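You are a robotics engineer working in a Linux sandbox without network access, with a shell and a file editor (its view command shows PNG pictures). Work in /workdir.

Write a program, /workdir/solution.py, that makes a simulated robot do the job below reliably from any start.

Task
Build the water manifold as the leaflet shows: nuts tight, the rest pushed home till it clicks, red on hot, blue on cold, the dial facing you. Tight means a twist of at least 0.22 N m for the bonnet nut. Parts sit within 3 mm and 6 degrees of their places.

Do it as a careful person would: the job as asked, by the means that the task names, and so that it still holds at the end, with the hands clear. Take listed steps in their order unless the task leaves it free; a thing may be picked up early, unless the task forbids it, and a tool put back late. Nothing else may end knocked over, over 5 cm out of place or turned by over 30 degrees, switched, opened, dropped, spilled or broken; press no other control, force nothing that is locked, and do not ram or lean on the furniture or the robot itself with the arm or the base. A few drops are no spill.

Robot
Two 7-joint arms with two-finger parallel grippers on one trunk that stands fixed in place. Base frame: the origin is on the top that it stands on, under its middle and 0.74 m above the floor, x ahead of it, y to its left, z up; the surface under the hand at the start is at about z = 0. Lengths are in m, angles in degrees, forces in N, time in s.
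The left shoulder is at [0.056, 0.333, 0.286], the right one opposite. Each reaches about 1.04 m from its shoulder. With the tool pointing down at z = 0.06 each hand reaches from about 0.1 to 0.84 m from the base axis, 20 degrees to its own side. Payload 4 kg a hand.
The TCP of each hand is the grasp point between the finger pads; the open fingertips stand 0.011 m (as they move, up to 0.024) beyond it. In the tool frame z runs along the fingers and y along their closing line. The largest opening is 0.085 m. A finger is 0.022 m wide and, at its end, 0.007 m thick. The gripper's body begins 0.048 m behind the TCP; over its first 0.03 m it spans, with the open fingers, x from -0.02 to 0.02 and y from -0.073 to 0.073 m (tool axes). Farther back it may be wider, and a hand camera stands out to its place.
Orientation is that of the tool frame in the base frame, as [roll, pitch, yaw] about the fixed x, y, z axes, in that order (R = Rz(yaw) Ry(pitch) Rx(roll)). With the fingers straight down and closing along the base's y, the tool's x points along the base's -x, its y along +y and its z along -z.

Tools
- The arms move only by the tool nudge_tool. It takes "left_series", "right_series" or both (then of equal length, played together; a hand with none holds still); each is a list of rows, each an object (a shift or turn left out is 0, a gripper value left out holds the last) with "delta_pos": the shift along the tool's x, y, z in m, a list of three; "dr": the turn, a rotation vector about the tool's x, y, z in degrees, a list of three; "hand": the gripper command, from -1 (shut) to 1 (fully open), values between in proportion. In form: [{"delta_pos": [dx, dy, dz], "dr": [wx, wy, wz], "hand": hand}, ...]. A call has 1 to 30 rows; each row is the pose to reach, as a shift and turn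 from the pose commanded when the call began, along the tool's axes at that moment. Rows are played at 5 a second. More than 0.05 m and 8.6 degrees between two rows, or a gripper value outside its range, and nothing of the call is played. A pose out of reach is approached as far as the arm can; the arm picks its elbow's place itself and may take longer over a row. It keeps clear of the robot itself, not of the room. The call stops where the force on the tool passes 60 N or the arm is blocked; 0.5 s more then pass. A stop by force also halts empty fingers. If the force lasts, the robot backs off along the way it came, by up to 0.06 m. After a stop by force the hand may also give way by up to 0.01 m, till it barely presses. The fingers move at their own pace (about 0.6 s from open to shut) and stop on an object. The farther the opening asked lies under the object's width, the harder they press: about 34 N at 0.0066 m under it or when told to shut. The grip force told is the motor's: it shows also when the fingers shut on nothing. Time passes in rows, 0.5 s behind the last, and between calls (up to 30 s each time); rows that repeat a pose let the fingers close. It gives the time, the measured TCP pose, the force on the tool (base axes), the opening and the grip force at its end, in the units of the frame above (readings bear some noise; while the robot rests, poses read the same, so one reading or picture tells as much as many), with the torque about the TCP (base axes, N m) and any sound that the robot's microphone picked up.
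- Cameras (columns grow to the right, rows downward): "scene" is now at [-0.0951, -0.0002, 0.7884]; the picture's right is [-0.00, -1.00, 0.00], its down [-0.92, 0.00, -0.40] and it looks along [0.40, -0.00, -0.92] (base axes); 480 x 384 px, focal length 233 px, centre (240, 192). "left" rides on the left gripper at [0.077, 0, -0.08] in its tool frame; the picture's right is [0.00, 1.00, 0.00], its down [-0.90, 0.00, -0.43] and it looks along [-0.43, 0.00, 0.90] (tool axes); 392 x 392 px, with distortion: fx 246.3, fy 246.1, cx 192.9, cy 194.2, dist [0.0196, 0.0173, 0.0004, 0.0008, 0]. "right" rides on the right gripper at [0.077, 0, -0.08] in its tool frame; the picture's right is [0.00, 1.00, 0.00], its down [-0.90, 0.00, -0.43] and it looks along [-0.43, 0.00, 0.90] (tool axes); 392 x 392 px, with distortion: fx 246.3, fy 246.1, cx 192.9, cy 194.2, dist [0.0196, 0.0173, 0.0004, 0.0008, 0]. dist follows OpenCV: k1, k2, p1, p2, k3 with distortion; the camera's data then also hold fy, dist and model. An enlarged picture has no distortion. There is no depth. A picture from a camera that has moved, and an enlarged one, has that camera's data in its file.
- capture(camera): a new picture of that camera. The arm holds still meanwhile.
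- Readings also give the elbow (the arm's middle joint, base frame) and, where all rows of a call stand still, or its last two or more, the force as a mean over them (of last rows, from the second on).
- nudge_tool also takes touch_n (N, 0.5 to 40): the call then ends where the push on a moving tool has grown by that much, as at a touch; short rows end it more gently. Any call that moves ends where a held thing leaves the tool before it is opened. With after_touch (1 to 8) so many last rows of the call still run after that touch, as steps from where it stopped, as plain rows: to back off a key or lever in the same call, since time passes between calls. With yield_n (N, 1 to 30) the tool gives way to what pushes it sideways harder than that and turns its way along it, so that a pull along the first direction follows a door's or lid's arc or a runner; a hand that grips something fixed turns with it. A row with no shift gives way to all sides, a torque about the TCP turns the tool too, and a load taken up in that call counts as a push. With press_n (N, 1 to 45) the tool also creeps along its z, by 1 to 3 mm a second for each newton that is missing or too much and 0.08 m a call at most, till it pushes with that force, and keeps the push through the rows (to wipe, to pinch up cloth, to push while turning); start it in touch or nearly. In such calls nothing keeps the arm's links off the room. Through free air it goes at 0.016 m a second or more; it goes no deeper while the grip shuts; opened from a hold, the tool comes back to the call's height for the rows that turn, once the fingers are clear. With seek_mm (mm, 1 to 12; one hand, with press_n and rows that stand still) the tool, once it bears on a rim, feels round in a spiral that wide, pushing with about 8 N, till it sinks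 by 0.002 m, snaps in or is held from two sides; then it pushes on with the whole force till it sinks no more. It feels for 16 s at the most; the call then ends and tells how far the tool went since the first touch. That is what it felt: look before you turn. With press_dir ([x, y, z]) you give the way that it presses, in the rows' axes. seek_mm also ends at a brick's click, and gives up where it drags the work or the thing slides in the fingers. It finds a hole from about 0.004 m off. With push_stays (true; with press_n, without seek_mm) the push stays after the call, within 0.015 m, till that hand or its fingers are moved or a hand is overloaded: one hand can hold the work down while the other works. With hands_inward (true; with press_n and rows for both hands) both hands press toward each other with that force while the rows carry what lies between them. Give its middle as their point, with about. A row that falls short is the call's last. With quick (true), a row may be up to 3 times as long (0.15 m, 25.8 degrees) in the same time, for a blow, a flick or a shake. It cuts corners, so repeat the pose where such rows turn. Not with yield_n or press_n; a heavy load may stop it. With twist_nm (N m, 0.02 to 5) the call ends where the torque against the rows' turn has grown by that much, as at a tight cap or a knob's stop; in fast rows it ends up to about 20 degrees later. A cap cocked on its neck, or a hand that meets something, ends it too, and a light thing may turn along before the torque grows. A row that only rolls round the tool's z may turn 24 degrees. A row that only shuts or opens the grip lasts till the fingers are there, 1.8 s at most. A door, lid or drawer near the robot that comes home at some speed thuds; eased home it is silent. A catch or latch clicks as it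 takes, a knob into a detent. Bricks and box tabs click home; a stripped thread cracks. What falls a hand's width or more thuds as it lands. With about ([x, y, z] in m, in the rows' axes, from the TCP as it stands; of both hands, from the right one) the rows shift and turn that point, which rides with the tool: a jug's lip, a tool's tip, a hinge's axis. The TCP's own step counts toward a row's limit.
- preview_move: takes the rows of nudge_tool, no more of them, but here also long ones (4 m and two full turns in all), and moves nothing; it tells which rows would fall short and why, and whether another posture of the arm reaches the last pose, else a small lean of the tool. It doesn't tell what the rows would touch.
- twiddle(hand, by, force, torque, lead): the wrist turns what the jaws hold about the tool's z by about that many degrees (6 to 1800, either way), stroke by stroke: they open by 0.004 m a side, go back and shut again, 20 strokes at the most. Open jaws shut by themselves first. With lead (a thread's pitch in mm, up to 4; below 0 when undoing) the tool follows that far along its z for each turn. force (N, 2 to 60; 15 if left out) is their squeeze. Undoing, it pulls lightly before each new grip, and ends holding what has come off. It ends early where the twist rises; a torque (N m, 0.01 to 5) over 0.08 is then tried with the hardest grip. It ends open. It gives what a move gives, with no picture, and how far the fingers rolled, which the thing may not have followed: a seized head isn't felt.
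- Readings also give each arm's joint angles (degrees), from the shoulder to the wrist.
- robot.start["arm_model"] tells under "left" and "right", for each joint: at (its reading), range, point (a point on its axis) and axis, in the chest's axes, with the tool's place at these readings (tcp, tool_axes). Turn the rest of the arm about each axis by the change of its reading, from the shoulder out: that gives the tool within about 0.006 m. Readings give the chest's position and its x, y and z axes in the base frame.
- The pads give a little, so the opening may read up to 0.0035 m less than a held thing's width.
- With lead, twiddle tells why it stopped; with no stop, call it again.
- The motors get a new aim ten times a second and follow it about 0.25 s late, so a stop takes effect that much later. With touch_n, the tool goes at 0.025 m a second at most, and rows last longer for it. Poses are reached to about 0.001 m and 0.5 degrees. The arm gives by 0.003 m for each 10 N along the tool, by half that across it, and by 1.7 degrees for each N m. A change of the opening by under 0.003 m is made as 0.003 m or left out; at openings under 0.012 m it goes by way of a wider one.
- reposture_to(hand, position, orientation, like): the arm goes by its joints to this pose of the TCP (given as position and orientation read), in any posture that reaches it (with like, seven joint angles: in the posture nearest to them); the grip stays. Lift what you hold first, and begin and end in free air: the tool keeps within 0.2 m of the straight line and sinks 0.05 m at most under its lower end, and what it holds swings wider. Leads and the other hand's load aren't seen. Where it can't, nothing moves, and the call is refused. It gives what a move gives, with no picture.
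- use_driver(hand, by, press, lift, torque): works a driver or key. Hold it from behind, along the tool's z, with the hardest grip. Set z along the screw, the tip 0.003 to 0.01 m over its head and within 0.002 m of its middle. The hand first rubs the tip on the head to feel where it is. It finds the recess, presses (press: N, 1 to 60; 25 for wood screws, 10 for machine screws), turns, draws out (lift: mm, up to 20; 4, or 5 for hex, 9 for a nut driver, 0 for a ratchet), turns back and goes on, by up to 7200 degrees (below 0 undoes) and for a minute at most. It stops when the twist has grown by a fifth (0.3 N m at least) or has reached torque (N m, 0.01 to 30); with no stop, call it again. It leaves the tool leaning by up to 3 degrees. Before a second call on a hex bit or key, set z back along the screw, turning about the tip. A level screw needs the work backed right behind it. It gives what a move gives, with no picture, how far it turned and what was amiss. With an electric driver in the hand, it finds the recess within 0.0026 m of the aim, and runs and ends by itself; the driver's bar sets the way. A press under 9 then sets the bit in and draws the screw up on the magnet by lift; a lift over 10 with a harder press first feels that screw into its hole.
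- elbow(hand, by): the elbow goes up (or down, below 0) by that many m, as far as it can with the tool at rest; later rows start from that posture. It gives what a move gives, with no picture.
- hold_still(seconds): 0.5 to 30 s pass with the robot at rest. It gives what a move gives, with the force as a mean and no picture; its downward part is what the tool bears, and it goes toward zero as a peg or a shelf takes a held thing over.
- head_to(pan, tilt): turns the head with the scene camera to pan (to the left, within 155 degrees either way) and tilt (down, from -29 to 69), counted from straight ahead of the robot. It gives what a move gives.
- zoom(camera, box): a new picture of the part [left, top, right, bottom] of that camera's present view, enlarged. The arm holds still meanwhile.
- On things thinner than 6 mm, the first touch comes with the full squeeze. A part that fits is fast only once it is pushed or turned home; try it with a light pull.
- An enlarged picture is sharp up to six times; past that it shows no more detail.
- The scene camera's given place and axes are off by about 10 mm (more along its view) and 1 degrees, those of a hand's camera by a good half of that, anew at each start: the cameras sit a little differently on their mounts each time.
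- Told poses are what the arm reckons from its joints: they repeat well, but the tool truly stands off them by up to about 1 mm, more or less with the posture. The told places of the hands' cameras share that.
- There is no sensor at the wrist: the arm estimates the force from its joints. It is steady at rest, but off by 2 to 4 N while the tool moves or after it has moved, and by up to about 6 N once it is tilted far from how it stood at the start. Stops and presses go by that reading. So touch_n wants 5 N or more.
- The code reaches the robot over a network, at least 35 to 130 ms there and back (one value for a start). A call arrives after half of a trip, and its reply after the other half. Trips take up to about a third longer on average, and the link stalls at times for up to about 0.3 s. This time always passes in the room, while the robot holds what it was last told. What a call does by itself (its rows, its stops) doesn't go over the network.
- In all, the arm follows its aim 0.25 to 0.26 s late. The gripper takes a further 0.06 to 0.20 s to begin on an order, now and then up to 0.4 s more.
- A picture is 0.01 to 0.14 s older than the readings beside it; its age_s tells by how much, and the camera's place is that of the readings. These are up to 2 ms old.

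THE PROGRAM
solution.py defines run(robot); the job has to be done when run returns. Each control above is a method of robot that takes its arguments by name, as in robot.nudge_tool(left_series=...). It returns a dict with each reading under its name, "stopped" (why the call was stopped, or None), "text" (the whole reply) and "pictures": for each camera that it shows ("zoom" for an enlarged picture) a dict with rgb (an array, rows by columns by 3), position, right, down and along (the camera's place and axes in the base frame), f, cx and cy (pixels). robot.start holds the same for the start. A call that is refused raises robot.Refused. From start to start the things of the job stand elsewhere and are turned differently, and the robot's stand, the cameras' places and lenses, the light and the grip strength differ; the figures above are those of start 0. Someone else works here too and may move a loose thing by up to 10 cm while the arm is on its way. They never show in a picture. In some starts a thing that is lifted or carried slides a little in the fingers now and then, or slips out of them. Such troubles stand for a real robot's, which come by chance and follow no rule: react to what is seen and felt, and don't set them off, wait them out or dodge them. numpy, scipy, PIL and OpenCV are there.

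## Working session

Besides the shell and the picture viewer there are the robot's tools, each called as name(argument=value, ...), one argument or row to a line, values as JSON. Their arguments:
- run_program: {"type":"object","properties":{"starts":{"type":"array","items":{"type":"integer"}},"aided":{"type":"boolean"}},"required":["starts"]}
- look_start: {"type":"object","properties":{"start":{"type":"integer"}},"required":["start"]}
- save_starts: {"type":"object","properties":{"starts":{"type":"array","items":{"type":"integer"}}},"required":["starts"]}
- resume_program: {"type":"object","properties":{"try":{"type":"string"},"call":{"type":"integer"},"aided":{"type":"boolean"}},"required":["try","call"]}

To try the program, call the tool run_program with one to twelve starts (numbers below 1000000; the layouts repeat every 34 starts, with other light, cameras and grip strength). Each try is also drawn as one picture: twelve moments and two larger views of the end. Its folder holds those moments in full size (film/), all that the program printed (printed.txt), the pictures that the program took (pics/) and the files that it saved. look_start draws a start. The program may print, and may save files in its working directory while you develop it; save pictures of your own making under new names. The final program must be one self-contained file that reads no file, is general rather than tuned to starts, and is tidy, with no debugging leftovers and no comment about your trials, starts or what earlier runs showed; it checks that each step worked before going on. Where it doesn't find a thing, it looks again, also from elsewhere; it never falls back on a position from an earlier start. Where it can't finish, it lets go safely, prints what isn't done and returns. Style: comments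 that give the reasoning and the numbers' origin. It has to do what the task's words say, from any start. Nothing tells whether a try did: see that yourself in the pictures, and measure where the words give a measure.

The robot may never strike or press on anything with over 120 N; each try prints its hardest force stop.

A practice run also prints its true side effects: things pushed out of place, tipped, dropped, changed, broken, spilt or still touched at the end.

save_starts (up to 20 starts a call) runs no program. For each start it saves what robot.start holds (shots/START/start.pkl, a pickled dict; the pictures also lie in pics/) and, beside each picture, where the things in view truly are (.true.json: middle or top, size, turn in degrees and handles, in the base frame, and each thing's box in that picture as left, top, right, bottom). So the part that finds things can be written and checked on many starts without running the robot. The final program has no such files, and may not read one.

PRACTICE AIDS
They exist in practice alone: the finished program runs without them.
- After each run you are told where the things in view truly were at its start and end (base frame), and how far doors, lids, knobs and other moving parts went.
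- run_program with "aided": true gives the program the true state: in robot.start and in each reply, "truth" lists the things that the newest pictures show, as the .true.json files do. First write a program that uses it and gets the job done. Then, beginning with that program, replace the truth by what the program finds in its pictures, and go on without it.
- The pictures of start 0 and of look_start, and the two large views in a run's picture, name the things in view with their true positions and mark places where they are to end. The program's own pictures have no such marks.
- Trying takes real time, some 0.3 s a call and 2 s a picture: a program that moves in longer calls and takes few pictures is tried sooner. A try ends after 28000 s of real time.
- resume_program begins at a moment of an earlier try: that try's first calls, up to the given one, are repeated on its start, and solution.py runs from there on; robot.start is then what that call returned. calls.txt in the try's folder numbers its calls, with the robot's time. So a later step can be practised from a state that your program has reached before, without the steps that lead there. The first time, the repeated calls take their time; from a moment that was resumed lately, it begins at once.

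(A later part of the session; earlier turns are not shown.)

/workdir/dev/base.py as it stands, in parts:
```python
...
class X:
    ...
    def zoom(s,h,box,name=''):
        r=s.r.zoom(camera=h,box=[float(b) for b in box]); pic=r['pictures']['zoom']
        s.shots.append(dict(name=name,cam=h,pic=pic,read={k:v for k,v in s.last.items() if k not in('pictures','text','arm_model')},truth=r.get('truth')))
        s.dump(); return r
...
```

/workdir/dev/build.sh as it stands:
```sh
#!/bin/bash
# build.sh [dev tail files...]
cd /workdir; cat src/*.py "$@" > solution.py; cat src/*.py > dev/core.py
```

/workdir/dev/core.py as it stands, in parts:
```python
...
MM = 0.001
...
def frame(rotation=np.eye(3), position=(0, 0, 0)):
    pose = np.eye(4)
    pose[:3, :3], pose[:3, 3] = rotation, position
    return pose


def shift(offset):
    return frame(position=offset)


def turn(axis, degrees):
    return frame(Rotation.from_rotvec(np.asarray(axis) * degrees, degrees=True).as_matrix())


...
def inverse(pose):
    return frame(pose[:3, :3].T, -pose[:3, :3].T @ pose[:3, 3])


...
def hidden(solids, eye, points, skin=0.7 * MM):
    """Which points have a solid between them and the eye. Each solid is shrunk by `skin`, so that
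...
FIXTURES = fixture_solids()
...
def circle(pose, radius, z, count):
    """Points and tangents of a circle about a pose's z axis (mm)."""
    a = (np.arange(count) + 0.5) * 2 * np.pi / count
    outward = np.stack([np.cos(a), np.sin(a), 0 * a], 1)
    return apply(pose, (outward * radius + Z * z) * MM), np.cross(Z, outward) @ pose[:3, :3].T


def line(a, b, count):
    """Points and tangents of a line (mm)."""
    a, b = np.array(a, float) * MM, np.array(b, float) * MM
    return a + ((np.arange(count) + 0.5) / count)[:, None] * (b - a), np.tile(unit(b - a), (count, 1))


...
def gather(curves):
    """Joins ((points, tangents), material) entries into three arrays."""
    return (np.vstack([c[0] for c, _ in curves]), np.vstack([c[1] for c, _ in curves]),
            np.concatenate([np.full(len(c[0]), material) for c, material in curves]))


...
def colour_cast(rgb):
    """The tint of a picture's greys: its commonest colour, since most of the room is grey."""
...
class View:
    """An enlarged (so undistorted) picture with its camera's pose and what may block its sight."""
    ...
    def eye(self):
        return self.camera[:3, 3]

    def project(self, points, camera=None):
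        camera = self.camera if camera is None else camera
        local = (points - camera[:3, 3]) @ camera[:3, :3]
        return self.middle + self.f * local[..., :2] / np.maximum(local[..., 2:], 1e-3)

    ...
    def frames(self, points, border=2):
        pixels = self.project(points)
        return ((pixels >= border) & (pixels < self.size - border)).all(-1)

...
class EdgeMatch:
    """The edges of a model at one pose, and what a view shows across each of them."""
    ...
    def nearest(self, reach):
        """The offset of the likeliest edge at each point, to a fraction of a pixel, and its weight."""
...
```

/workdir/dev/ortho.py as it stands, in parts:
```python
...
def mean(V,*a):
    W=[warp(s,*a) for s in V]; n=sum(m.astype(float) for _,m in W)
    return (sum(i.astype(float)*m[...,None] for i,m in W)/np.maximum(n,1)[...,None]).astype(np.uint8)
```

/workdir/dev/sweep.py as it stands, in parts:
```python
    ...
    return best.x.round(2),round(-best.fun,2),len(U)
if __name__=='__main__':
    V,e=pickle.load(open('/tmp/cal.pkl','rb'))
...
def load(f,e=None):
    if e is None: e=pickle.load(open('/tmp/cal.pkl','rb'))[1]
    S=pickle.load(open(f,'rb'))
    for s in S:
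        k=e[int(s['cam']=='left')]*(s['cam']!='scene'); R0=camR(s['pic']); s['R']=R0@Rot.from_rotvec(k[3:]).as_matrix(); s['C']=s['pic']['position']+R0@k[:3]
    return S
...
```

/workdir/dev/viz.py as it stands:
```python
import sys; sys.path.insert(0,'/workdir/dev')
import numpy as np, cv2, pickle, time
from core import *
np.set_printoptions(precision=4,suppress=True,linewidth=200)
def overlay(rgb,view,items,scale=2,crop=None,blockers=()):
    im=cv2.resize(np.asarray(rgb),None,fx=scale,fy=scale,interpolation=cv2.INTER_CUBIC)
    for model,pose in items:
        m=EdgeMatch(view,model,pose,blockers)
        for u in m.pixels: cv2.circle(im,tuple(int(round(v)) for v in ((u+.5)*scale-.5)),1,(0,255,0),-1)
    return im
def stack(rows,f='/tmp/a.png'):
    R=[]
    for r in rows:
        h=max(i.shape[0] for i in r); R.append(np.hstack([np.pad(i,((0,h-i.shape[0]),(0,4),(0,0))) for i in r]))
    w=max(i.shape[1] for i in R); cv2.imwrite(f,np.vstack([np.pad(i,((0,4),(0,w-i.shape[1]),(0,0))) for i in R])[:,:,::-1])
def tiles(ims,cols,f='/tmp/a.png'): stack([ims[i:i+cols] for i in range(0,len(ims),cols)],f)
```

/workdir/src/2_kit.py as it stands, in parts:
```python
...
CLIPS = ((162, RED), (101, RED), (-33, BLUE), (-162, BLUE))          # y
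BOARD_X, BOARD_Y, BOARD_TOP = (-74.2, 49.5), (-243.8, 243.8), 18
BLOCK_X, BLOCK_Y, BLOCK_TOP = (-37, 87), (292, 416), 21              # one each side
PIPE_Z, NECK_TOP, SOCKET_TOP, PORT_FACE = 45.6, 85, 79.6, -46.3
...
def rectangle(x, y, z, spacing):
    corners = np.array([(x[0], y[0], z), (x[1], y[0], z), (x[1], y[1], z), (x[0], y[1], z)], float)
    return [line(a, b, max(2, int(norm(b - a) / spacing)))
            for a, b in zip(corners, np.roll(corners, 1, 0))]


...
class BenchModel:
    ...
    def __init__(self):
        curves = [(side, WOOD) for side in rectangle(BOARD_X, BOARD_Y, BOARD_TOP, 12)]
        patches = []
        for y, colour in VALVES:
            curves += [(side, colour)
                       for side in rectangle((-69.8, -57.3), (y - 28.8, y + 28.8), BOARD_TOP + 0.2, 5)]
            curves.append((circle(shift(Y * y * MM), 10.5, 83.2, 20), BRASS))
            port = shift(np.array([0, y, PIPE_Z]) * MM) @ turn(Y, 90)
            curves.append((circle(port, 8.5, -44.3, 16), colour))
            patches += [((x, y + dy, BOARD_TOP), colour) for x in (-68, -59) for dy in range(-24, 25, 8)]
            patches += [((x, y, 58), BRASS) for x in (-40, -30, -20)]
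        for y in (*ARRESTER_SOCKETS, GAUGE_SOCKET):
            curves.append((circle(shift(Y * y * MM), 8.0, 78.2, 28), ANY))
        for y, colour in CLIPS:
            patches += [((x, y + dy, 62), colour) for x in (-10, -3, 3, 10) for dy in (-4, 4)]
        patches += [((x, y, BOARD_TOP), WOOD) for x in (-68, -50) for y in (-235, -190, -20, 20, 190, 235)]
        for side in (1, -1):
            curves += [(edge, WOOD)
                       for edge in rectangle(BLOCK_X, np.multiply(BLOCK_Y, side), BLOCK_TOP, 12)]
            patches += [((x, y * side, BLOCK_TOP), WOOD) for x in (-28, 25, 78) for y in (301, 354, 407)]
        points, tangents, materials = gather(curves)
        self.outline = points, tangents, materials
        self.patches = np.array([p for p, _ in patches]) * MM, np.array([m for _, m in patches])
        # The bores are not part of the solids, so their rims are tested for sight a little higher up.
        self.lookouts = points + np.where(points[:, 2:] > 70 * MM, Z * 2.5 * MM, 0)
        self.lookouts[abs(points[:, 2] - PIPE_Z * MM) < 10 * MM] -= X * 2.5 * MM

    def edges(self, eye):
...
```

View /workdir/start0/pics/000_scene.png

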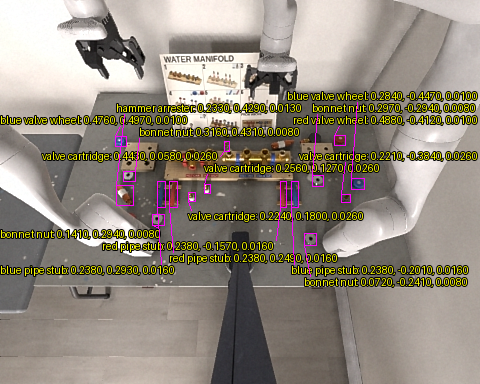

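```bash
cd /workdir; cp -n dev/cal0.pkl /tmp/cal.pkl; cat > /tmp/t.py <<'E'
import sys; sys.path.insert(0,'/workdir/dev')
import pickle,numpy as np
from viz import *
V,e=pickle.load(open('/workdir/dev/cal0.pkl','rb'))
print(e)
for i,s in enumerate(V): print(i,s['name'],s['cam'],s['pic']['rgb'].shape,round(s['pic']['f']),s['C'].round(3),s['R'][:,2].round(2))
tiles([s['pic']['rgb'] for s in V[::2]][:12],4)
import glob
for f in sorted(glob.glob('/workdir/runs/*/shots.pkl')):
    S=pickle.load(open(f,'rb')); print(f,[(s['name'],s['cam'][0]) for s in S])
E
python3 /tmp/t.py; cat shots/0/pics/000_scene.true.json | head -60
```

```text
[[ 0.006   0.0024 -0.0008 -0.0024 -0.0026 -0.0011]
 [-0.0077 -0.0027  0.0025  0.0066  0.0043  0.0035]]
0  right (392, 392, 3) 347 [ 0.244 -0.053  0.322] [ 0.43 -0.   -0.9 ]
1  right (392, 392, 3) 347 [ 0.37  -0.054  0.35 ] [ 0.01 -0.   -1.  ]
2  right (392, 392, 3) 347 [ 0.14  -0.054  0.243] [ 0.77 -0.   -0.64]
3  right (392, 392, 3) 347 [0.285 0.035 0.322] [ 0.3  -0.31 -0.9 ]
4  right (392, 392, 3) 347 [0.376 0.067 0.322] [-0.   -0.44 -0.9 ]
5  right (392, 392, 3) 347 [ 0.377 -0.06   0.349] [-0.   -0.01 -1.  ]
6  right (392, 392, 3) 347 [0.468 0.032 0.34 ] [-0.3  -0.31 -0.9 ]
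7  right (392, 392, 3) 347 [ 0.453 -0.067  0.359] [-0.27  0.01 -0.96]
8  right (392, 392, 3) 347 [0.377 0.152 0.261] [-0.01 -0.72 -0.7 ]
9  right (392, 392, 3) 347 [ 0.249 -0.097  0.322] [ 0.41  0.15 -0.9 ]
10  right (392, 392, 3) 347 [ 0.319 -0.054  0.244] [ 0.27 -0.   -0.96]
11  left (392, 392, 3) 347 [0.239 0.144 0.317] [ 0.42  0.   -0.91]
12  left (392, 392, 3) 347 [0.365 0.143 0.347] [ 0.    0.01 -1.  ]
13  left (392, 392, 3) 347 [0.14  0.143 0.238] [ 0.76  0.   -0.64]
14  left (392, 392, 3) 347 [0.282 0.053 0.317] [ 0.3   0.3  -0.91]
15  left (392, 392, 3) 347 [0.378 0.021 0.318] [-0.01  0.42 -0.91]
16  left (392, 392, 3) 347 [0.378 0.145 0.347] [-0.01  0.   -1.  ]
17  left (392, 392, 3) 347 [0.474 0.058 0.336] [-0.3   0.29 -0.91]
18  left (392, 392, 3) 347 [0.457 0.158 0.356] [-0.26 -0.01 -0.97]
19  left (392, 392, 3) 347 [ 0.379 -0.064  0.256] [-0.01  0.71 -0.7 ]
20  left (392, 392, 3) 347 [0.245 0.187 0.318] [ 0.4  -0.14 -0.91]
21  left (392, 392, 3) 347 [0.314 0.143 0.239] [ 0.26  0.01 -0.96]
/workdir/runs/004_start0/shots.pkl [('', 'r'), ('', 'r'), ('', 'r'), ('', 'r'), ('', 'r'), ('', 'r'), ('', 'r'), ('', 'r'), ('', 'r'), ('', 'r'), ('', 'r'), ('', 'r'), ('', 'r'), ('', 'r')]
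/workdir/runs/005_start0/shots.pkl [('', 'r'), ('', 'r'), ('', 'r'), ('', 'r'), ('', 'r'), ('', 'r'), ('', 'r'), ('', 'r'), ('', 'r'), ('', 'r'), ('', 'r'), ('fing', 'r'), ('fing', 'r'), ('fing', 'r'), ('', 'l'), ('', 'l'), ('', 'l'), ('', 'l'), ('', 'l'), ('', 'l'), ('', 'l'), ('', 'l'), ('', 'l'), ('', 'l'), ('', 'l'), ('fing', 'l'), ('fing', 'l'), ('fing', 'l'), ('', 's'), ('', 's'), ('', 's'), ('', 's')]
/workdir/runs/006_start0/shots.pkl [('cart', 'r'), ('held', 'r')]
/workdir/runs/007_start0/shots.pkl [('side', 'l'), ('over', 'r'), ('side', 'l'), ('side', 'l'), ('side', 'l'), ('in', 'r')]
/workdir/runs/008_start0/shots.pkl [('side', 'l')]
/workdir/runs/009_start0/shots.pkl [('held', 'r'), ('side', 'l'), ('side', 'l'), ('side', 'l'), ('side', 'l'), ('side', 'l'), ('side', 'l')]
/workdir/runs/010_start0/shots.pkl [('', 'l'), ('', 'l'), ('held', 'r'), ('side', 'l'), ('side', 'l'), ('side', 'l')]
/workdir/runs/011_start0/shots.pkl [('held', 'r'), ('side', 'l'), ('', 'r')]
/workdir/runs/012_start0/shots.pkl [('', 's'), ('', 's'), ('', 'l')]
/workdir/runs/013_start0/shots.pkl [('side', 'l'), ('side', 'l'), ('front', 'l'), ('front', 'l'), ('front', 'l'), ('front', 'l'), ('base', 'l'), ('leaf', 'l'), ('leaf', 'l'), ('mast', 'l')]
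/workdir/runs/014_start0/shots.pkl [('held', 'l'), ('held', 'l'), ('', 'l')]
/workdir/runs/015_start0/shots.pkl [('held', 'r'), ('over', 'r'), ('in', 'r')]
{"time_s": 0.0, "things": [{"name": "valve cartridge", "centre": [0.256, 0.127, 0.026], "size": [0.02, 0.02, 0.052], "yaw": -137.0, "tilt": 0, "foot_top_z": [0.0, 0.052], "box": [204, 184, 210, 193]}, {"name": "valve cartridge", "centre": [0.224, 0.18, 0.026], "size": [0.02, 0.02, 0.052], "yaw": -85.0, "tilt": 0, "foot_top_z": [0.0, 0.052], "box": [188, 192, 195, 201]}, {"name": "valve cartridge", "centre": [0.221, -0.384, 0.026], "size": [0.02, 0.02, 0.052], "yaw": -142.0, "tilt": 0, "foot_top_z": [0.0, 0.052], "box": [341, 194, 350, 202]}, {"name": "valve cartridge", "centre": [0.443, 0.058, 0.026], "size": [0.02, 0.02, 0.052], "yaw": -55.0, "tilt": 0, "foot_top_z": [0.0, 0.052], "box": [224, 141, 229, 151]}, {"name": "bonnet nut", "centre": [0.141, 0.294, 0.008], "size": [0.038, 0.038, 0.015], "yaw": 175.0, "tilt": 0, "foot_top_z": [0.0, 0.015], "box": [152, 214, 164, 225]}, {"name": "red pipe stub", "centre": [0.238, -0.157, 0.016], "size": [0.016, 0.016, 0.1], "yaw": -90.0, "tilt": 90, "foot_top_z": [0.007, 0.025], "box": [280, 181, 286, 207]}, {"name": "bonnet nut", "centre": [0.316, 0.431, 0.008], "size": [0.038, 0.038, 0.015], "yaw": -137.0, "tilt": 0, "foot_top_z": [0.0, 0.015], "box": [123, 171, 135, 181]}, {"name": "red valve wheel", "centre": [0.488, -0.412, 0.01], "size": [0.039, 0.039, 0.019], "yaw": 21.0, "tilt": 0, "foot_top_z": [0.0, 0.019], "box": [334, 135, 345, 145]}, {"name": "red pipe stub", "centre": [0.238, 0.249, 0.016], "size": [0.016, 0.016, 0.1], "yaw": -90.0, "tilt": 90, "foot_top_z": [0.007, 0.025], "box": [169, 181, 177, 207]}, {"name": "bonnet nut", "centre": [0.297, -0.294, 0.008], "size":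 [0.038, 0.038, 0.015], "yaw": 116.0, "tilt": 0, "foot_top_z": [0.0, 0.015], "box": [312, 175, 323, 186]}, {"name": "blue valve wheel", "centre": [0.476, 0.497, 0.01], "size": [0.039, 0.039, 0.019], "yaw": -123.0, "tilt": 0, "foot_top_z": [0.0, 0.019], "box": [115, 136, 126, 146]}, {"name": "blue pipe stub", "centre": [0.238, -0.201, 0.016], "size": [0.016, 0.016, 0.1], "yaw": -90.0, "tilt": 90, "foot_top_z": [0.007, 0.025], "box": [291, 181, 298, 207]}, {"name": "bonnet nut", "centre": [0.072, -0.241, 0.008], "size": [0.038, 0.038, 0.015], "yaw": -100.0, "tilt": 0, "foot_top_z": [0.0, 0.015], "box": [304, 233, 316, 245]}, {"name": "blue valve wheel", "centre": [0.284, -0.447, 0.01], "size": [0.039, 0.039, 0.019], "yaw": -48.0, "tilt": 0, "foot_top_z": [0.0, 0.019], "box": [351, 178, 364, 189]}, {"name": "blue pipe stub", "centre": [0.238, 0.293, 0.016], "size": [0.016, 0.016, 0.1], "yaw": -90.0, "tilt": 90, "foot_top_z": [0.007, 0.025], "box": [157, 181, 165, 207]}, {"name": "hammer arrester", "centre": [0.233, 0.429, 0.013], "size": [0.026, 0.026, 0.096], "yaw": -47.0, "tilt": 91, "foot_top_z": [-0.005, 0.03], "box": [116, 185, 133, 205]}]}
```

View /tmp/a.png

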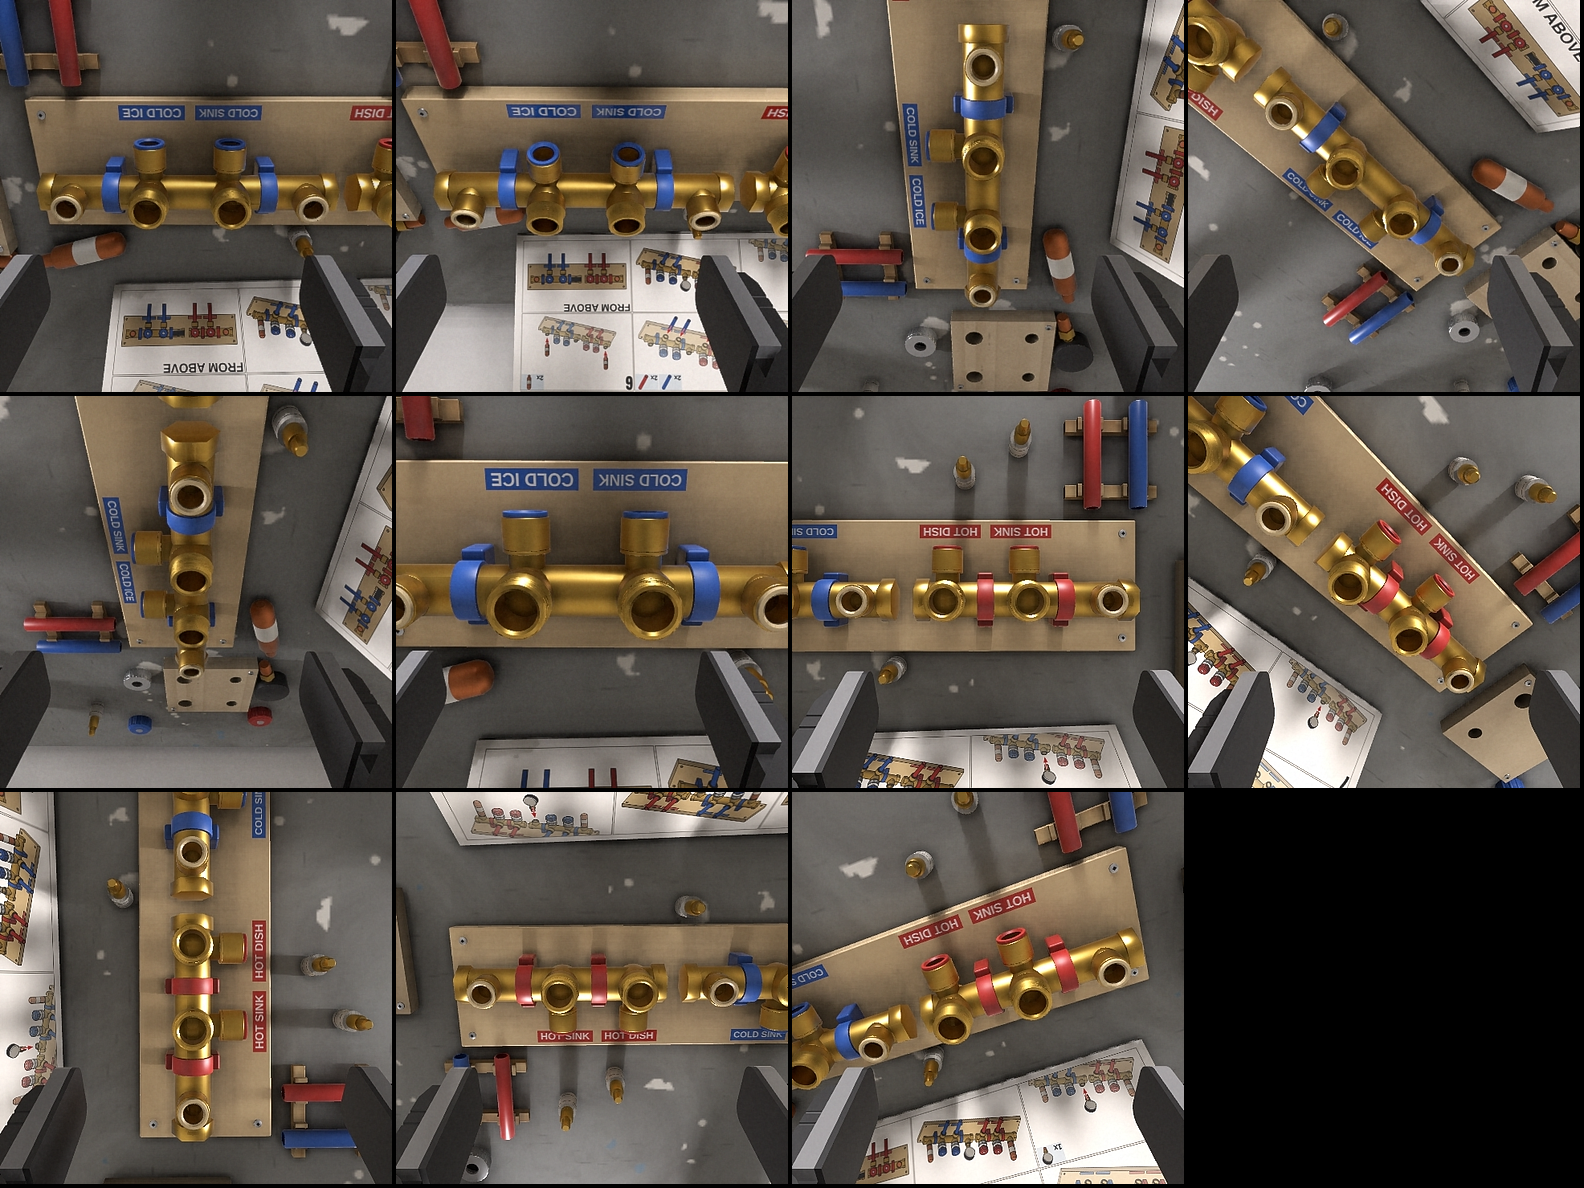

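```bash
cd /workdir; dev/build.sh; cat > dev/refine.py <<'E'
import sys; sys.path.insert(0,'/workdir/dev')
from viz import *
import core
V,e=pickle.load(open('/workdir/dev/cal0.pkl','rb'))
B0=shift((0.37485,0.045,0))
def mkview(s):
    return View(s['pic'],inverse(B0)@frame(s['R'],s['C']),colour_cast(s['pic']['rgb']),[])
views=[mkview(s) for s in V]
P=dict(bx0=-74.2,bx1=49.5,by0=-243.8,by1=243.8,bz=18,lx0=-69.8,lx1=-57.3,lw=28.8,lz=18.2,ly=0,br=10.5,bzz=83.2,pr=8.5,px=-44.3,pz=45.6,sr=8,sz=78.2,
  v1=134.7,v2=67.9,v3=-67.9,v4=-134.7,s1=199.6,s2=-2.95,s3=-199.6,vx=0,sx=0,kx0=-37,kx1=87,ky0=292,ky1=416,kz=21,pr2=12,px2=-46.3,nr=15,nz=83,sr2=11.5,sz2=79.6)
def curves(p):
    g=[]
    g+=[(n,s,WOOD) for n,s in zip(['bside-','bback','bside+','bfront'],[line(a,b,n) for a,b,n in (((p['bx0'],p['by0'],p['bz']),(p['bx1'],p['by0'],p['bz']),10),((p['bx1'],p['by0'],p['bz']),(p['bx1'],p['by1'],p['bz']),40),((p['bx1'],p['by1'],p['bz']),(p['bx0'],p['by1'],p['bz']),10),((p['bx0'],p['by1'],p['bz']),(p['bx0'],p['by0'],p['bz']),40))])]
    for k,c in zip('1234',(RED,RED,BLUE,BLUE)):
        y=p['v'+k]; a,b,u,v,z=p['lx0'],p['lx1'],y-p['lw']+p['ly'],y+p['lw']+p['ly'],p['lz']
        g+=[('lab',line(A,B,n),c) for A,B,n in (((a,u,z),(a,v,z),12),((b,u,z),(b,v,z),12),((a,u,z),(b,u,z),3),((a,v,z),(b,v,z),3))]
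        g.append(('bore',circle(shift(np.array([p['vx'],y,0])*MM),p['br'],p['bzz'],20),BRASS))
        port=shift(np.array([0,y,p['pz']])*MM)@turn(Y,90)
        g.append(('port',circle(port,p['pr'],p['px'],16),c))
        g.append(('port2',circle(port,p['pr2'],p['px2'],16),c))
    for k in '123':
        g.append(('sock',circle(shift(np.array([p['sx'],p['s'+k],0])*MM),p['sr'],p['sz'],28),ANY))
        g.append(('sock2',circle(shift(np.array([p['sx'],p['s'+k],0])*MM),p['sr2'],p['sz2'],28),ANY))
    for sd in (1,-1):
        a,b,u,v,z=p['kx0'],p['kx1'],sd*p['ky0'],sd*p['ky1'],p['kz']
        g+=[('block',line(A,B,10),WOOD) for A,B in (((a,u,z),(a,v,z)),((b,u,z),(b,v,z)),((a,u,z),(b,u,z)),((a,v,z),(b,v,z)))]
    names=np.concatenate([[n]*len(s[0]) for n,s,_ in g])
    return (*gather([(s,m) for _,s,m in g]),names)
if __name__=='__main__':
  keys=list(P)
  for it,reach in enumerate((5,4,3,3,2,2)):
    pts,tan,mat,names=curves(P)
    D=[(curves({**P,k:P[k]+0.1})[0]-pts)*10 for k in keys]
    look=pts+np.where(pts[:,2:]>70*MM,Z*2.5*MM,0); look[np.char.startswith(names,'port')]-=X*2.5*MM
    J=[];O=[];W=[];N=[]
    for v in views:
        seen=~hidden(FIXTURES,v.eye,look)&v.frames(pts,6)
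        class M:
            def edges(s,eye): return pts[seen],tan[seen],mat[seen]
        m=EdgeMatch(v,M(),np.eye(4),[]); o,w=m.nearest(reach)
        J.append(np.stack([((v.project(pts[seen]+d[seen]*0.1)-m.pixels)*m.normals).sum(1)*10 for d in D],1)); O.append(o);W.append(w);N.append(names[seen])
    J=np.vstack(J);O,W,N=map(np.concatenate,(O,W,N)); x=np.zeros(len(keys))
    for _ in range(8):
        t=W/(1+((O-J@x)/0.6)**2); H=J.T*t@J+0.3*np.eye(len(keys)); x=np.linalg.solve(H,J.T@(t*O))
    for k,d in zip(keys,x): P[k]+=d
  sd=np.sqrt(np.diag(np.linalg.inv(H)))*0.5
  print({k:(round(P[k],2),round(s,2)) for k,s in zip(keys,sd)})
  r=O-J@x
  for n in np.unique(N): k=(N==n); print(n,k.sum(),W[k].mean().round(2),np.median(abs(r[k&(W>0.3)])).round(2))
  class M:
    def edges(s,eye): seen=~hidden(FIXTURES,eye,look); return pts[seen],tan[seen],mat[seen]
  tiles([overlay(V[i]['pic']['rgb'],views[i],[(M(),np.eye(4))]) for i in (2,4,10,17)],2)
E
python3 dev/refine.py
```

```text
{'bx0': (np.float64(-75.2), np.float64(0.03)), 'bx1': (np.float64(49.82), np.float64(0.03)), 'by0': (np.float64(-244.62), np.float64(0.08)), 'by1': (np.float64(244.26), np.float64(0.08)), 'bz': (np.float64(17.04), np.float64(0.07)), 'lx0': (np.float64(-70.19), np.float64(0.02)), 'lx1': (np.float64(-57.6), np.float64(0.02)), 'lw': (np.float64(28.71), np.float64(0.03)), 'lz': (np.float64(18.18), np.float64(0.04)), 'ly': (np.float64(-0.07), np.float64(0.03)), 'br': (np.float64(10.41), np.float64(0.01)), 'bzz': (np.float64(82.9), np.float64(0.04)), 'pr': (np.float64(7.19), np.float64(0.05)), 'px': (np.float64(-44.49), np.float64(0.03)), 'pz': (np.float64(45.31), np.float64(0.07)), 'sr': (np.float64(7.6), np.float64(0.01)), 'sz': (np.float64(78.04), np.float64(0.04)), 'v1': (np.float64(134.77), np.float64(0.03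)), 'v2': (np.float64(67.96), np.float64(0.03)), 'v3': (np.float64(-67.81), np.float64(0.03)), 'v4': (np.float64(-134.67), np.float64(0.04)), 's1': (np.float64(199.57), np.float64(0.03)), 's2': (np.float64(-2.9), np.float64(0.02)), 's3': (np.float64(-199.7), np.float64(0.03)), 'vx': (np.float64(-0.01), np.float64(0.02)), 'sx': (np.float64(-0.15), np.float64(0.01)), 'kx0': (np.float64(-37.99), np.float64(0.14)), 'kx1': (np.float64(87.79), np.float64(0.14)), 'ky0': (np.float64(292.33), np.float64(0.21)), 'ky1': (np.float64(417.21), np.float64(0.91)), 'kz': (np.float64(18.01), np.float64(0.24)), 'pr2': (np.float64(12.73), np.float64(0.05)), 'px2': (np.float64(-45.48), np.float64(0.03)), 'nr': (np.float64(15.0), np.float64(0.91)), 'nz': (np.float64(83.0), np.float64(0.91)), 'sr2': (np.float64(12.32), np.float64(0.02)), 'sz2': (np.float64(78.31), np.float64(0.04))}
bback 488 0.91 0.12
bfront 535 0.84 0.2
block 247 0.6 0.18
bore 961 0.96 0.21
bside+ 72 0.96 0.05
bside- 72 0.94 0.09
lab 1509 0.82 0.08
port 460 0.77 0.63
port2 634 0.64 0.54
sock 1149 0.99 0.14
sock2 1160 0.89 0.39
```

View /tmp/a.png

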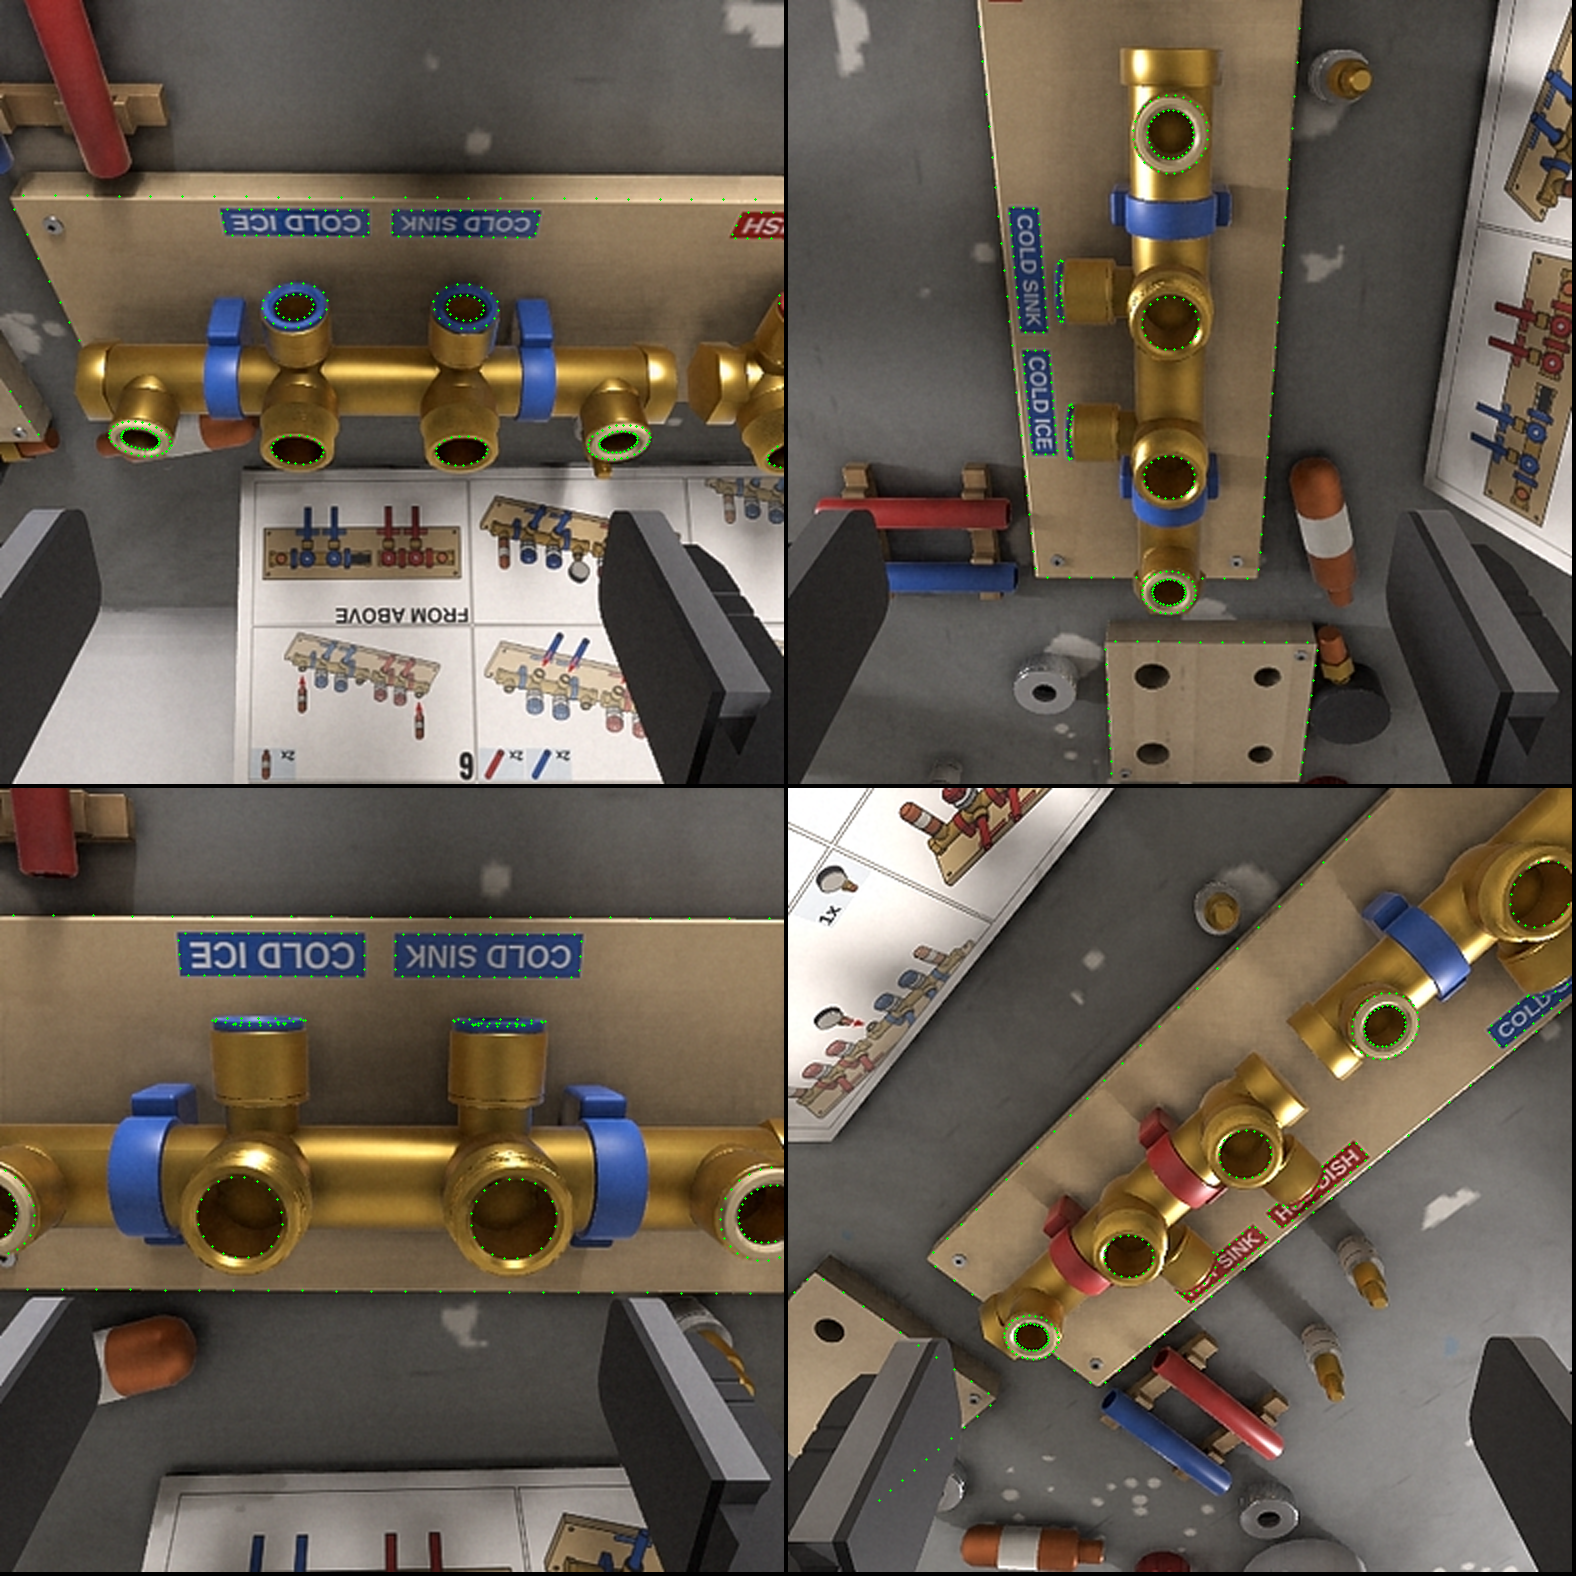

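```bash
cd /workdir; python3 - <<'E'
import re
s=open('src/2_kit.py').read()
s=s.replace("BOARD_X, BOARD_Y, BOARD_TOP = (-74.2, 49.5), (-243.8, 243.8), 18","BOARD_X, BOARD_Y, BOARD_TOP = (-75.2, 49.8), (-244.5, 244.5), 18")
s=s.replace("BLOCK_X, BLOCK_Y, BLOCK_TOP = (-37, 87), (292, 416), 21              # one each side","BLOCK_X, BLOCK_Y, BLOCK_TOP = (-38, 87.8), (292.3, 417.5), 19        # one each side")
s=s.replace("curves = [(side, WOOD) for side in rectangle(BOARD_X, BOARD_Y, BOARD_TOP, 12)]","curves = [(side, WOOD) for side in rectangle(BOARD_X, BOARD_Y, BOARD_TOP - 1, 12)]  # bevelled")
s=s.replace("rectangle((-69.8, -57.3), (y - 28.8, y + 28.8), BOARD_TOP + 0.2, 5)","rectangle((-70.2, -57.6), (y - 28.7, y + 28.7), BOARD_TOP + 0.2, 5)")
s=s.replace("""10.5, 83.2, 20), BRASS))
            port = shift(np.array([0, y, PIPE_Z]) * MM) @ turn(Y, 90)
            curves.append((circle(port, 8.5, -44.3, 16), colour))
""","""10.4, 82.9, 20), BRASS))
""")
s=s.replace("8.0, 78.2, 28), ANY))","7.6, 78.05, 28), ANY))")
s=s.replace("np.multiply(BLOCK_Y, side), BLOCK_TOP, 12)]","np.multiply(BLOCK_Y, side), BLOCK_TOP - 1, 12)]")
s=s.replace("""        self.lookouts = points + np.where(points[:, 2:] > 70 * MM, Z * 2.5 * MM, 0)
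        self.lookouts[abs(points[:, 2] - PIPE_Z * MM) < 10 * MM] -= X * 2.5 * MM
""","""        self.lookouts = points + Z * MM * np.where(points[:, 2:] > 70 * MM, 2.5, 1)
""")
s=s.replace("# The bores are not part of the solids, so their rims are tested for sight a little higher up.","# Bores and bevels are not part of the solids, so sight of their rims is tested higher up.")
open('src/2_kit.py','w').write(s)
import pickle,numpy as np
st=pickle.load(open('shots/4/start.pkl','rb'))
print(st.keys()); print(st['arm_model']['left']); print(st['text'][:1500])
for k,p in st['pictures'].items(): print(k,{a:(b if a!='rgb' else b.shape) for a,b in p.items()})
for n in range(17):
    st=pickle.load(open(f'shots/{n}/start.pkl','rb')); print(n,st['head pan, tilt'],st['left_position'],st['right_position'],st['right_joint angles'],round(st['pictures']['scene']['f']))
E
cat runs/012_start0/printed.txt | tail -20; cat runs/013_start0/printed.txt | grep post | head
```

```text
dict_keys(['stopped', 'text', 'clock', 'left_position', 'left_orientation', 'left_force', 'left_wrist_torque', 'left_finger_gap', 'left_gripper_force', 'left_joint angles', 'left_elbow', 'right_position', 'right_orientation', 'right_force', 'right_wrist_torque', 'right_finger_gap', 'right_gripper_force', 'right_joint angles', 'right_elbow', 'chest position', 'chest axes', 'head pan, tilt', 'pictures', 'arm_model'])
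{'at': [39.67, 30.19, -0.86, 51.91, 0.43, 97.77, 139.63], 'range': [[-175.0, 175.0], [-126.0, 126.0], [-175.0, 175.0], [2.0, 145.0], [-175.0, 175.0], [-117.0, 117.0], [-175.0, 175.0]], 'point': [[0.06, 0.33, -0.1283], [0.0634, 0.3341, 0.0], [0.1489, 0.2715, 0.1819], [0.2263, 0.1991, 0.3638], [0.3795, 0.0606, 0.3925], [0.4593, -0.0075, 0.407], [0.4595, -0.0079, 0.2396]], 'axis': [[0.0, 0.0, -1.0], [0.6383, 0.7698, 0.0], [0.3871, -0.321, 0.8643], [0.6483, 0.7614, -0.0076], [0.7549, -0.6413, 0.1375], [0.6475, 0.7621, 0.0], [0.0018, -0.0016, -1.0]], 'slides': [False, False, False, False, False, False, False], 'tcp': [0.4597, -0.0081, 0.0975], 'tool_axes': [[-1.0, -0.0003, -0.0018], [-0.0003, 1.0, -0.0016], [0.0018, -0.0016, -1.0]]}
clock: 0.0
left_position: [0.4596, -0.0081, 0.3833]
left_orientation: [-179.9, 0.1, 180.0]
left_force: [0.0, 0.0, 0.0]
left_wrist_torque: [0.0, 0.0, 0.0]
left_finger_gap: 0.0852
left_gripper_force: 0.0
left_joint angles: [39.7, 30.2, -0.9, 51.9, 0.4, 97.8, 139.6]
left_elbow: [0.226, 0.1991, 0.65]
right_position: [0.4373, -0.5381, 0.3149]
right_orientation: [-180.0, 0.0, -180.0]
right_force: [0.0, 0.0, 0.0]
right_wrist_torque: [0.0, 0.0, 0.0]
right_finger_gap: 0.0852
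right_gripper_force: 0.0
right_joint angles: [-4.4, 18.4, 34.5, 85.6, -10.4, 79.3, -140.5]
right_elbow: [0.1951, -0.3471, 0.6839]
chest position: [-0.0, 0.0001, 0.2859]
chest axes: [[1.0, 0.0, 0.0], [0.0, 1.0, 0.0], [0.0, 0.0, 1.0]]
head pan, tilt: [-13.2, 64.9]
scene {'position': array([-0.0946, -0.0153,  0.7902]), 'right': array([-0.2285, -0.9735,  0.    ]), 'down': array([-0.8816,  0.2069, -0.4243]), 'along': array([ 0.413 , -0.097 , -0.9055]), 'f': 229.7, 'cx': 240.0, 'cy': 192.0, 'age_s': 0.043, 'rgb': (384, 480, 3)}
right {'position': array([ 0.3603, -0.5377,  0.3939]), 'right': array([-8.e-04,  1.e+00, -9.e-04]), 'down': array([0.9027, 0.0011, 0.4303]), 'along': array([ 4.303e-01, -4.000e-04, -9.027e-01]), 'f': 246.3, 'cx': 192.9, 'cy': 194.2, 'fy': 246.1, 'dist': array([0.0196, 0.0173, 0.0004, 0.0008, 0.    ]), 'model': 'radial', 'age_s': 0.028, 'rgb': (392, 392, 3)}
left {'position': array([ 0.383 , -0.0079,  0.4632]), 'right': array([-0.001 ,  1.    , -0.0022]), 'down': array([0.9019, 0.0019, 0.4319]), 'along': array([ 0.4319, -0.0015, -0.9019]), 'f': 246.3, 'cx': 192.9, 'cy': 194.2, 'fy': 246.1, 'dist': array([0.0196, 0.0173, 0.0004, 0.0008, 0.    ]), 'model': 'radial', 'age_s': 0.039, 'rgb': (392, 392, 3)}
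0 [-0.2, 66.5] [0.4405, 0.319, 0.3601] [0.4522, -0.0836, 0.2783] [14.6, 24.9, -26.5, 82.8, 11.2, 74.9, 138.0] 233
1 [-7.2, 68.8] [0.4387, 0.1371, 0.3234] [0.4121, -0.2027, 0.3803] [-31.6, 21.4, -74.7, 82.6, 20.6, 91.3, 138.5] 193
2 [-16.7, 61.9] [0.4149, 0.1975, 0.3262] [0.4272, -0.1696, 0.3133] [-10.0, 18.2, -45.4, 89.3, 13.2, 77.9, 143.3] 209
3 [1.9, 61.8] [0.5145, 0.3714, 0.2785] [0.3765, -0.003, 0.3013] [45.0, 20.6, -1.1, 82.1, 0.4, 77.2, 133.9] 220
4 [-13.2, 64.9] [0.4596, -0.0081, 0.3833] [0.4373, -0.5381, 0.3149] [-4.4, 18.4, 34.5, 85.6, -10.4, 79.3, -140.5] 230
5 [6.5, 68.3] [0.5306, 0.3948, 0.2749] [0.374, -0.0361, 0.3012] [39.0, 17.5, -5.4, 86.6, 1.7, 75.9, 135.5] 220
6 [4.8, 62.9] [0.4241, 0.1776, 0.283] [0.4414, -0.1288, 0.3154] [2.5, 20.8, -36.5, 83.6, 12.4, 79.6, 140.7] 214
7 [-11.4, 62.5] [0.4634, 0.2836, 0.2831] [0.4325, -0.1557, 0.3072] [-5.0, 19.1, -41.3, 88.5, 12.8, 77.2, 142.5] 195
8 [2.6, 65.1] [0.491, 0.3904, 0.3129] [0.3751, -0.0294, 0.2733] [40.1, 19.2, -4.7, 89.5, 1.6, 71.3, 135.0] 192
9 [-2.6, 68.0] [0.4177, 0.1922, 0.3431] [0.4312, -0.1598, 0.3187] [-7.0, 18.8, -43.6, 87.2, 13.1, 79.2, 142.5] 206
10 [-3.4, 63.5] [0.421, 0.1849, 0.3674] [0.4273, -0.17, 0.3555] [-10.6, 17.3, -46.9, 82.7, 12.6, 85.4, 144.0] 190
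11 [1.3, 59.5] [0.5328, 0.3634, 0.3117] [0.3653, -0.091, 0.3388] [22.2, 11.7, -19.6, 88.2, 4.0, 80.7, 137.9] 199
12 [16.4, 58.8] [0.4105, 0.3563, 0.3581] [0.3763, -0.0032, 0.3758] [44.6, 19.5, -1.8, 69.9, 0.6, 90.5, 133.6] 226
13 [5.5, 61.6] [0.4136, 0.2006, 0.3101] [0.441, -0.1317, 0.2969] [1.3, 21.4, -37.3, 86.7, 13.2, 76.3, 140.1] 236
14 [-13.1, 65.0] [0.4585, -0.0343, 0.3824] [0.4352, -0.4941, 0.3051] [8.6, 16.7, 43.5, 91.1, -11.8, 76.8, -143.6] 186
15 [-17.4, 60.8] [0.4173, 0.1915, 0.3651] [0.4277, -0.1708, 0.3698] [-5.5, 15.4, -38.8, 80.5, 9.5, 87.3, 147.1] 219
16 [18.8, 68.8] [0.3393, 0.5276, 0.3729] [0.3753, 0.0204, 0.3451] [50.7, 22.0, 4.4, 72.0, -1.6, 86.2, 133.6] 182
 t 285.7 p [0.2422, -0.2, 0.0845] [180.0, -0.5, -179.7] F [1.8, -0.7, -1.6] T [0.23, 0.33, 0.08] gap 0.0347 0.0 | right hand out of reach, approached as far as the arm can: row 4 (row 4: joint 1, 4 at its end (1 is at the shoulder); short by 0.024 m and 0.0 degrees)
    [175.2, -21.2, 136.8, 144.8, 36.3, 24.1, 109.9]
 t 286.6 p [0.2431, -0.1998, 0.0807] [180.0, -0.5, -179.7] F [-0.3, 0.6, -1.4] T [-0.09, -0.13, 0.12] gap 0.0347 0.1 | right hand out of reach, approached as far as the arm can: row 1 (row 1: joint 1, 4 at its end (1 is at the shoulder); short by 0.023 m and 0.0 degrees)
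    [175.0, -22.5, 136.1, 145.1, 40.0, 23.9, 106.0]
post [ 37.  12.  -0. 115.   0.  53. 143.] [34.1, 11.6, -2.8, 115.2, 0.8, 53.2, 142.7] 2.2 [-0.4 -0.2  0.1]
post [-26.  12.   0. 126. -54.  87. -37.] [-27.7, 12.6, -1.6, 125.4, -53.6, 86.7, -37.0] 11.9 [0.     0.0641 0.4331]
post [-22.   2.  -0. 106.   0.  72. 142.] [-8.4, 1.8, 15.0, 106.1, -0.5, 72.4, 143.5] 25.6 [ 0.1 -0.3  0.2]
post [-27.  41.  -0.  78. -39.  86. -51.] [-26.7, 41.3, 1.1, 78.2, -39.5, 86.6, -50.2] 28.5 [-0.1    -0.1513 -0.8682]
post [ -1.  32. -26.  82. -18. 102. -45.] [-0.7, 32.5, -26.4, 81.2, -17.1, 101.8, -44.6] 30.7 [-0.6446 -0.0474  0.1663]
```

```bash
cd /workdir; cat > /tmp/t.py <<'E'
import sys; sys.path.insert(0,'/workdir/dev')
import pickle,numpy as np,json
from viz import *
S=pickle.load(open('runs/013_start0/shots.pkl','rb'))
T=pickle.load(open('runs/012_start0/shots.pkl','rb'))
U=pickle.load(open('runs/005_start0/shots.pkl','rb'))
tiles([S[6]['pic']['rgb'][::-1,::-1],S[9]['pic']['rgb'][::-1,::-1],S[7]['pic']['rgb'][::-1,::-1],T[0]['pic']['rgb'],T[1]['pic']['rgb'],U[-4]['pic']['rgb']],3)
for s in (S[6],S[9]): print(s['pic']['position'],s['pic']['along'],s['pic']['f'])
for n in range(17):
    d=[]
    for c in ('scene','left','right'):
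        for t in json.load(open(f'shots/{n}/pics/000_{c}.true.json'))['things']:
            d.append((round(float(np.hypot(*t['centre'][:2])),3),t['name'],t['centre'][:2]))
    print(n,min(d))
E
python3 /tmp/t.py
```

```text
[0.3307 0.2902 0.2944] [-0.0052 -1.     -0.004 ] 545.1
[0.4426 0.1609 0.318 ] [-0.8864 -0.3208 -0.3336] 250.7
0 (0.252, 'bonnet nut', [0.072, -0.241])
1 (0.175, 'red valve wheel', [0.035, -0.171])
2 (0.168, 'red valve wheel', [0.16, -0.05])
3 (0.135, 'bonnet nut', [0.101, -0.09])
4 (0.103, 'blue valve wheel', [0.071, 0.075])
5 (0.108, 'valve cartridge', [0.098, -0.046])
6 (0.195, 'bonnet nut', [0.049, 0.189])
7 (0.185, 'blue valve wheel', [0.171, 0.071])
8 (0.182, 'blue valve wheel', [0.042, 0.177])
9 (0.139, 'valve cartridge', [0.134, 0.038])
10 (0.246, 'red valve wheel', [0.234, -0.077])
11 (0.187, 'valve cartridge', [0.185, 0.028])
12 (0.092, 'valve cartridge', [0.076, -0.052])
13 (0.163, 'bonnet nut', [0.107, 0.123])
14 (0.204, 'hammer arrester', [0.184, -0.089])
15 (0.145, 'bonnet nut', [0.127, -0.071])
16 (0.117, 'bonnet nut', [0.095, 0.069])
```

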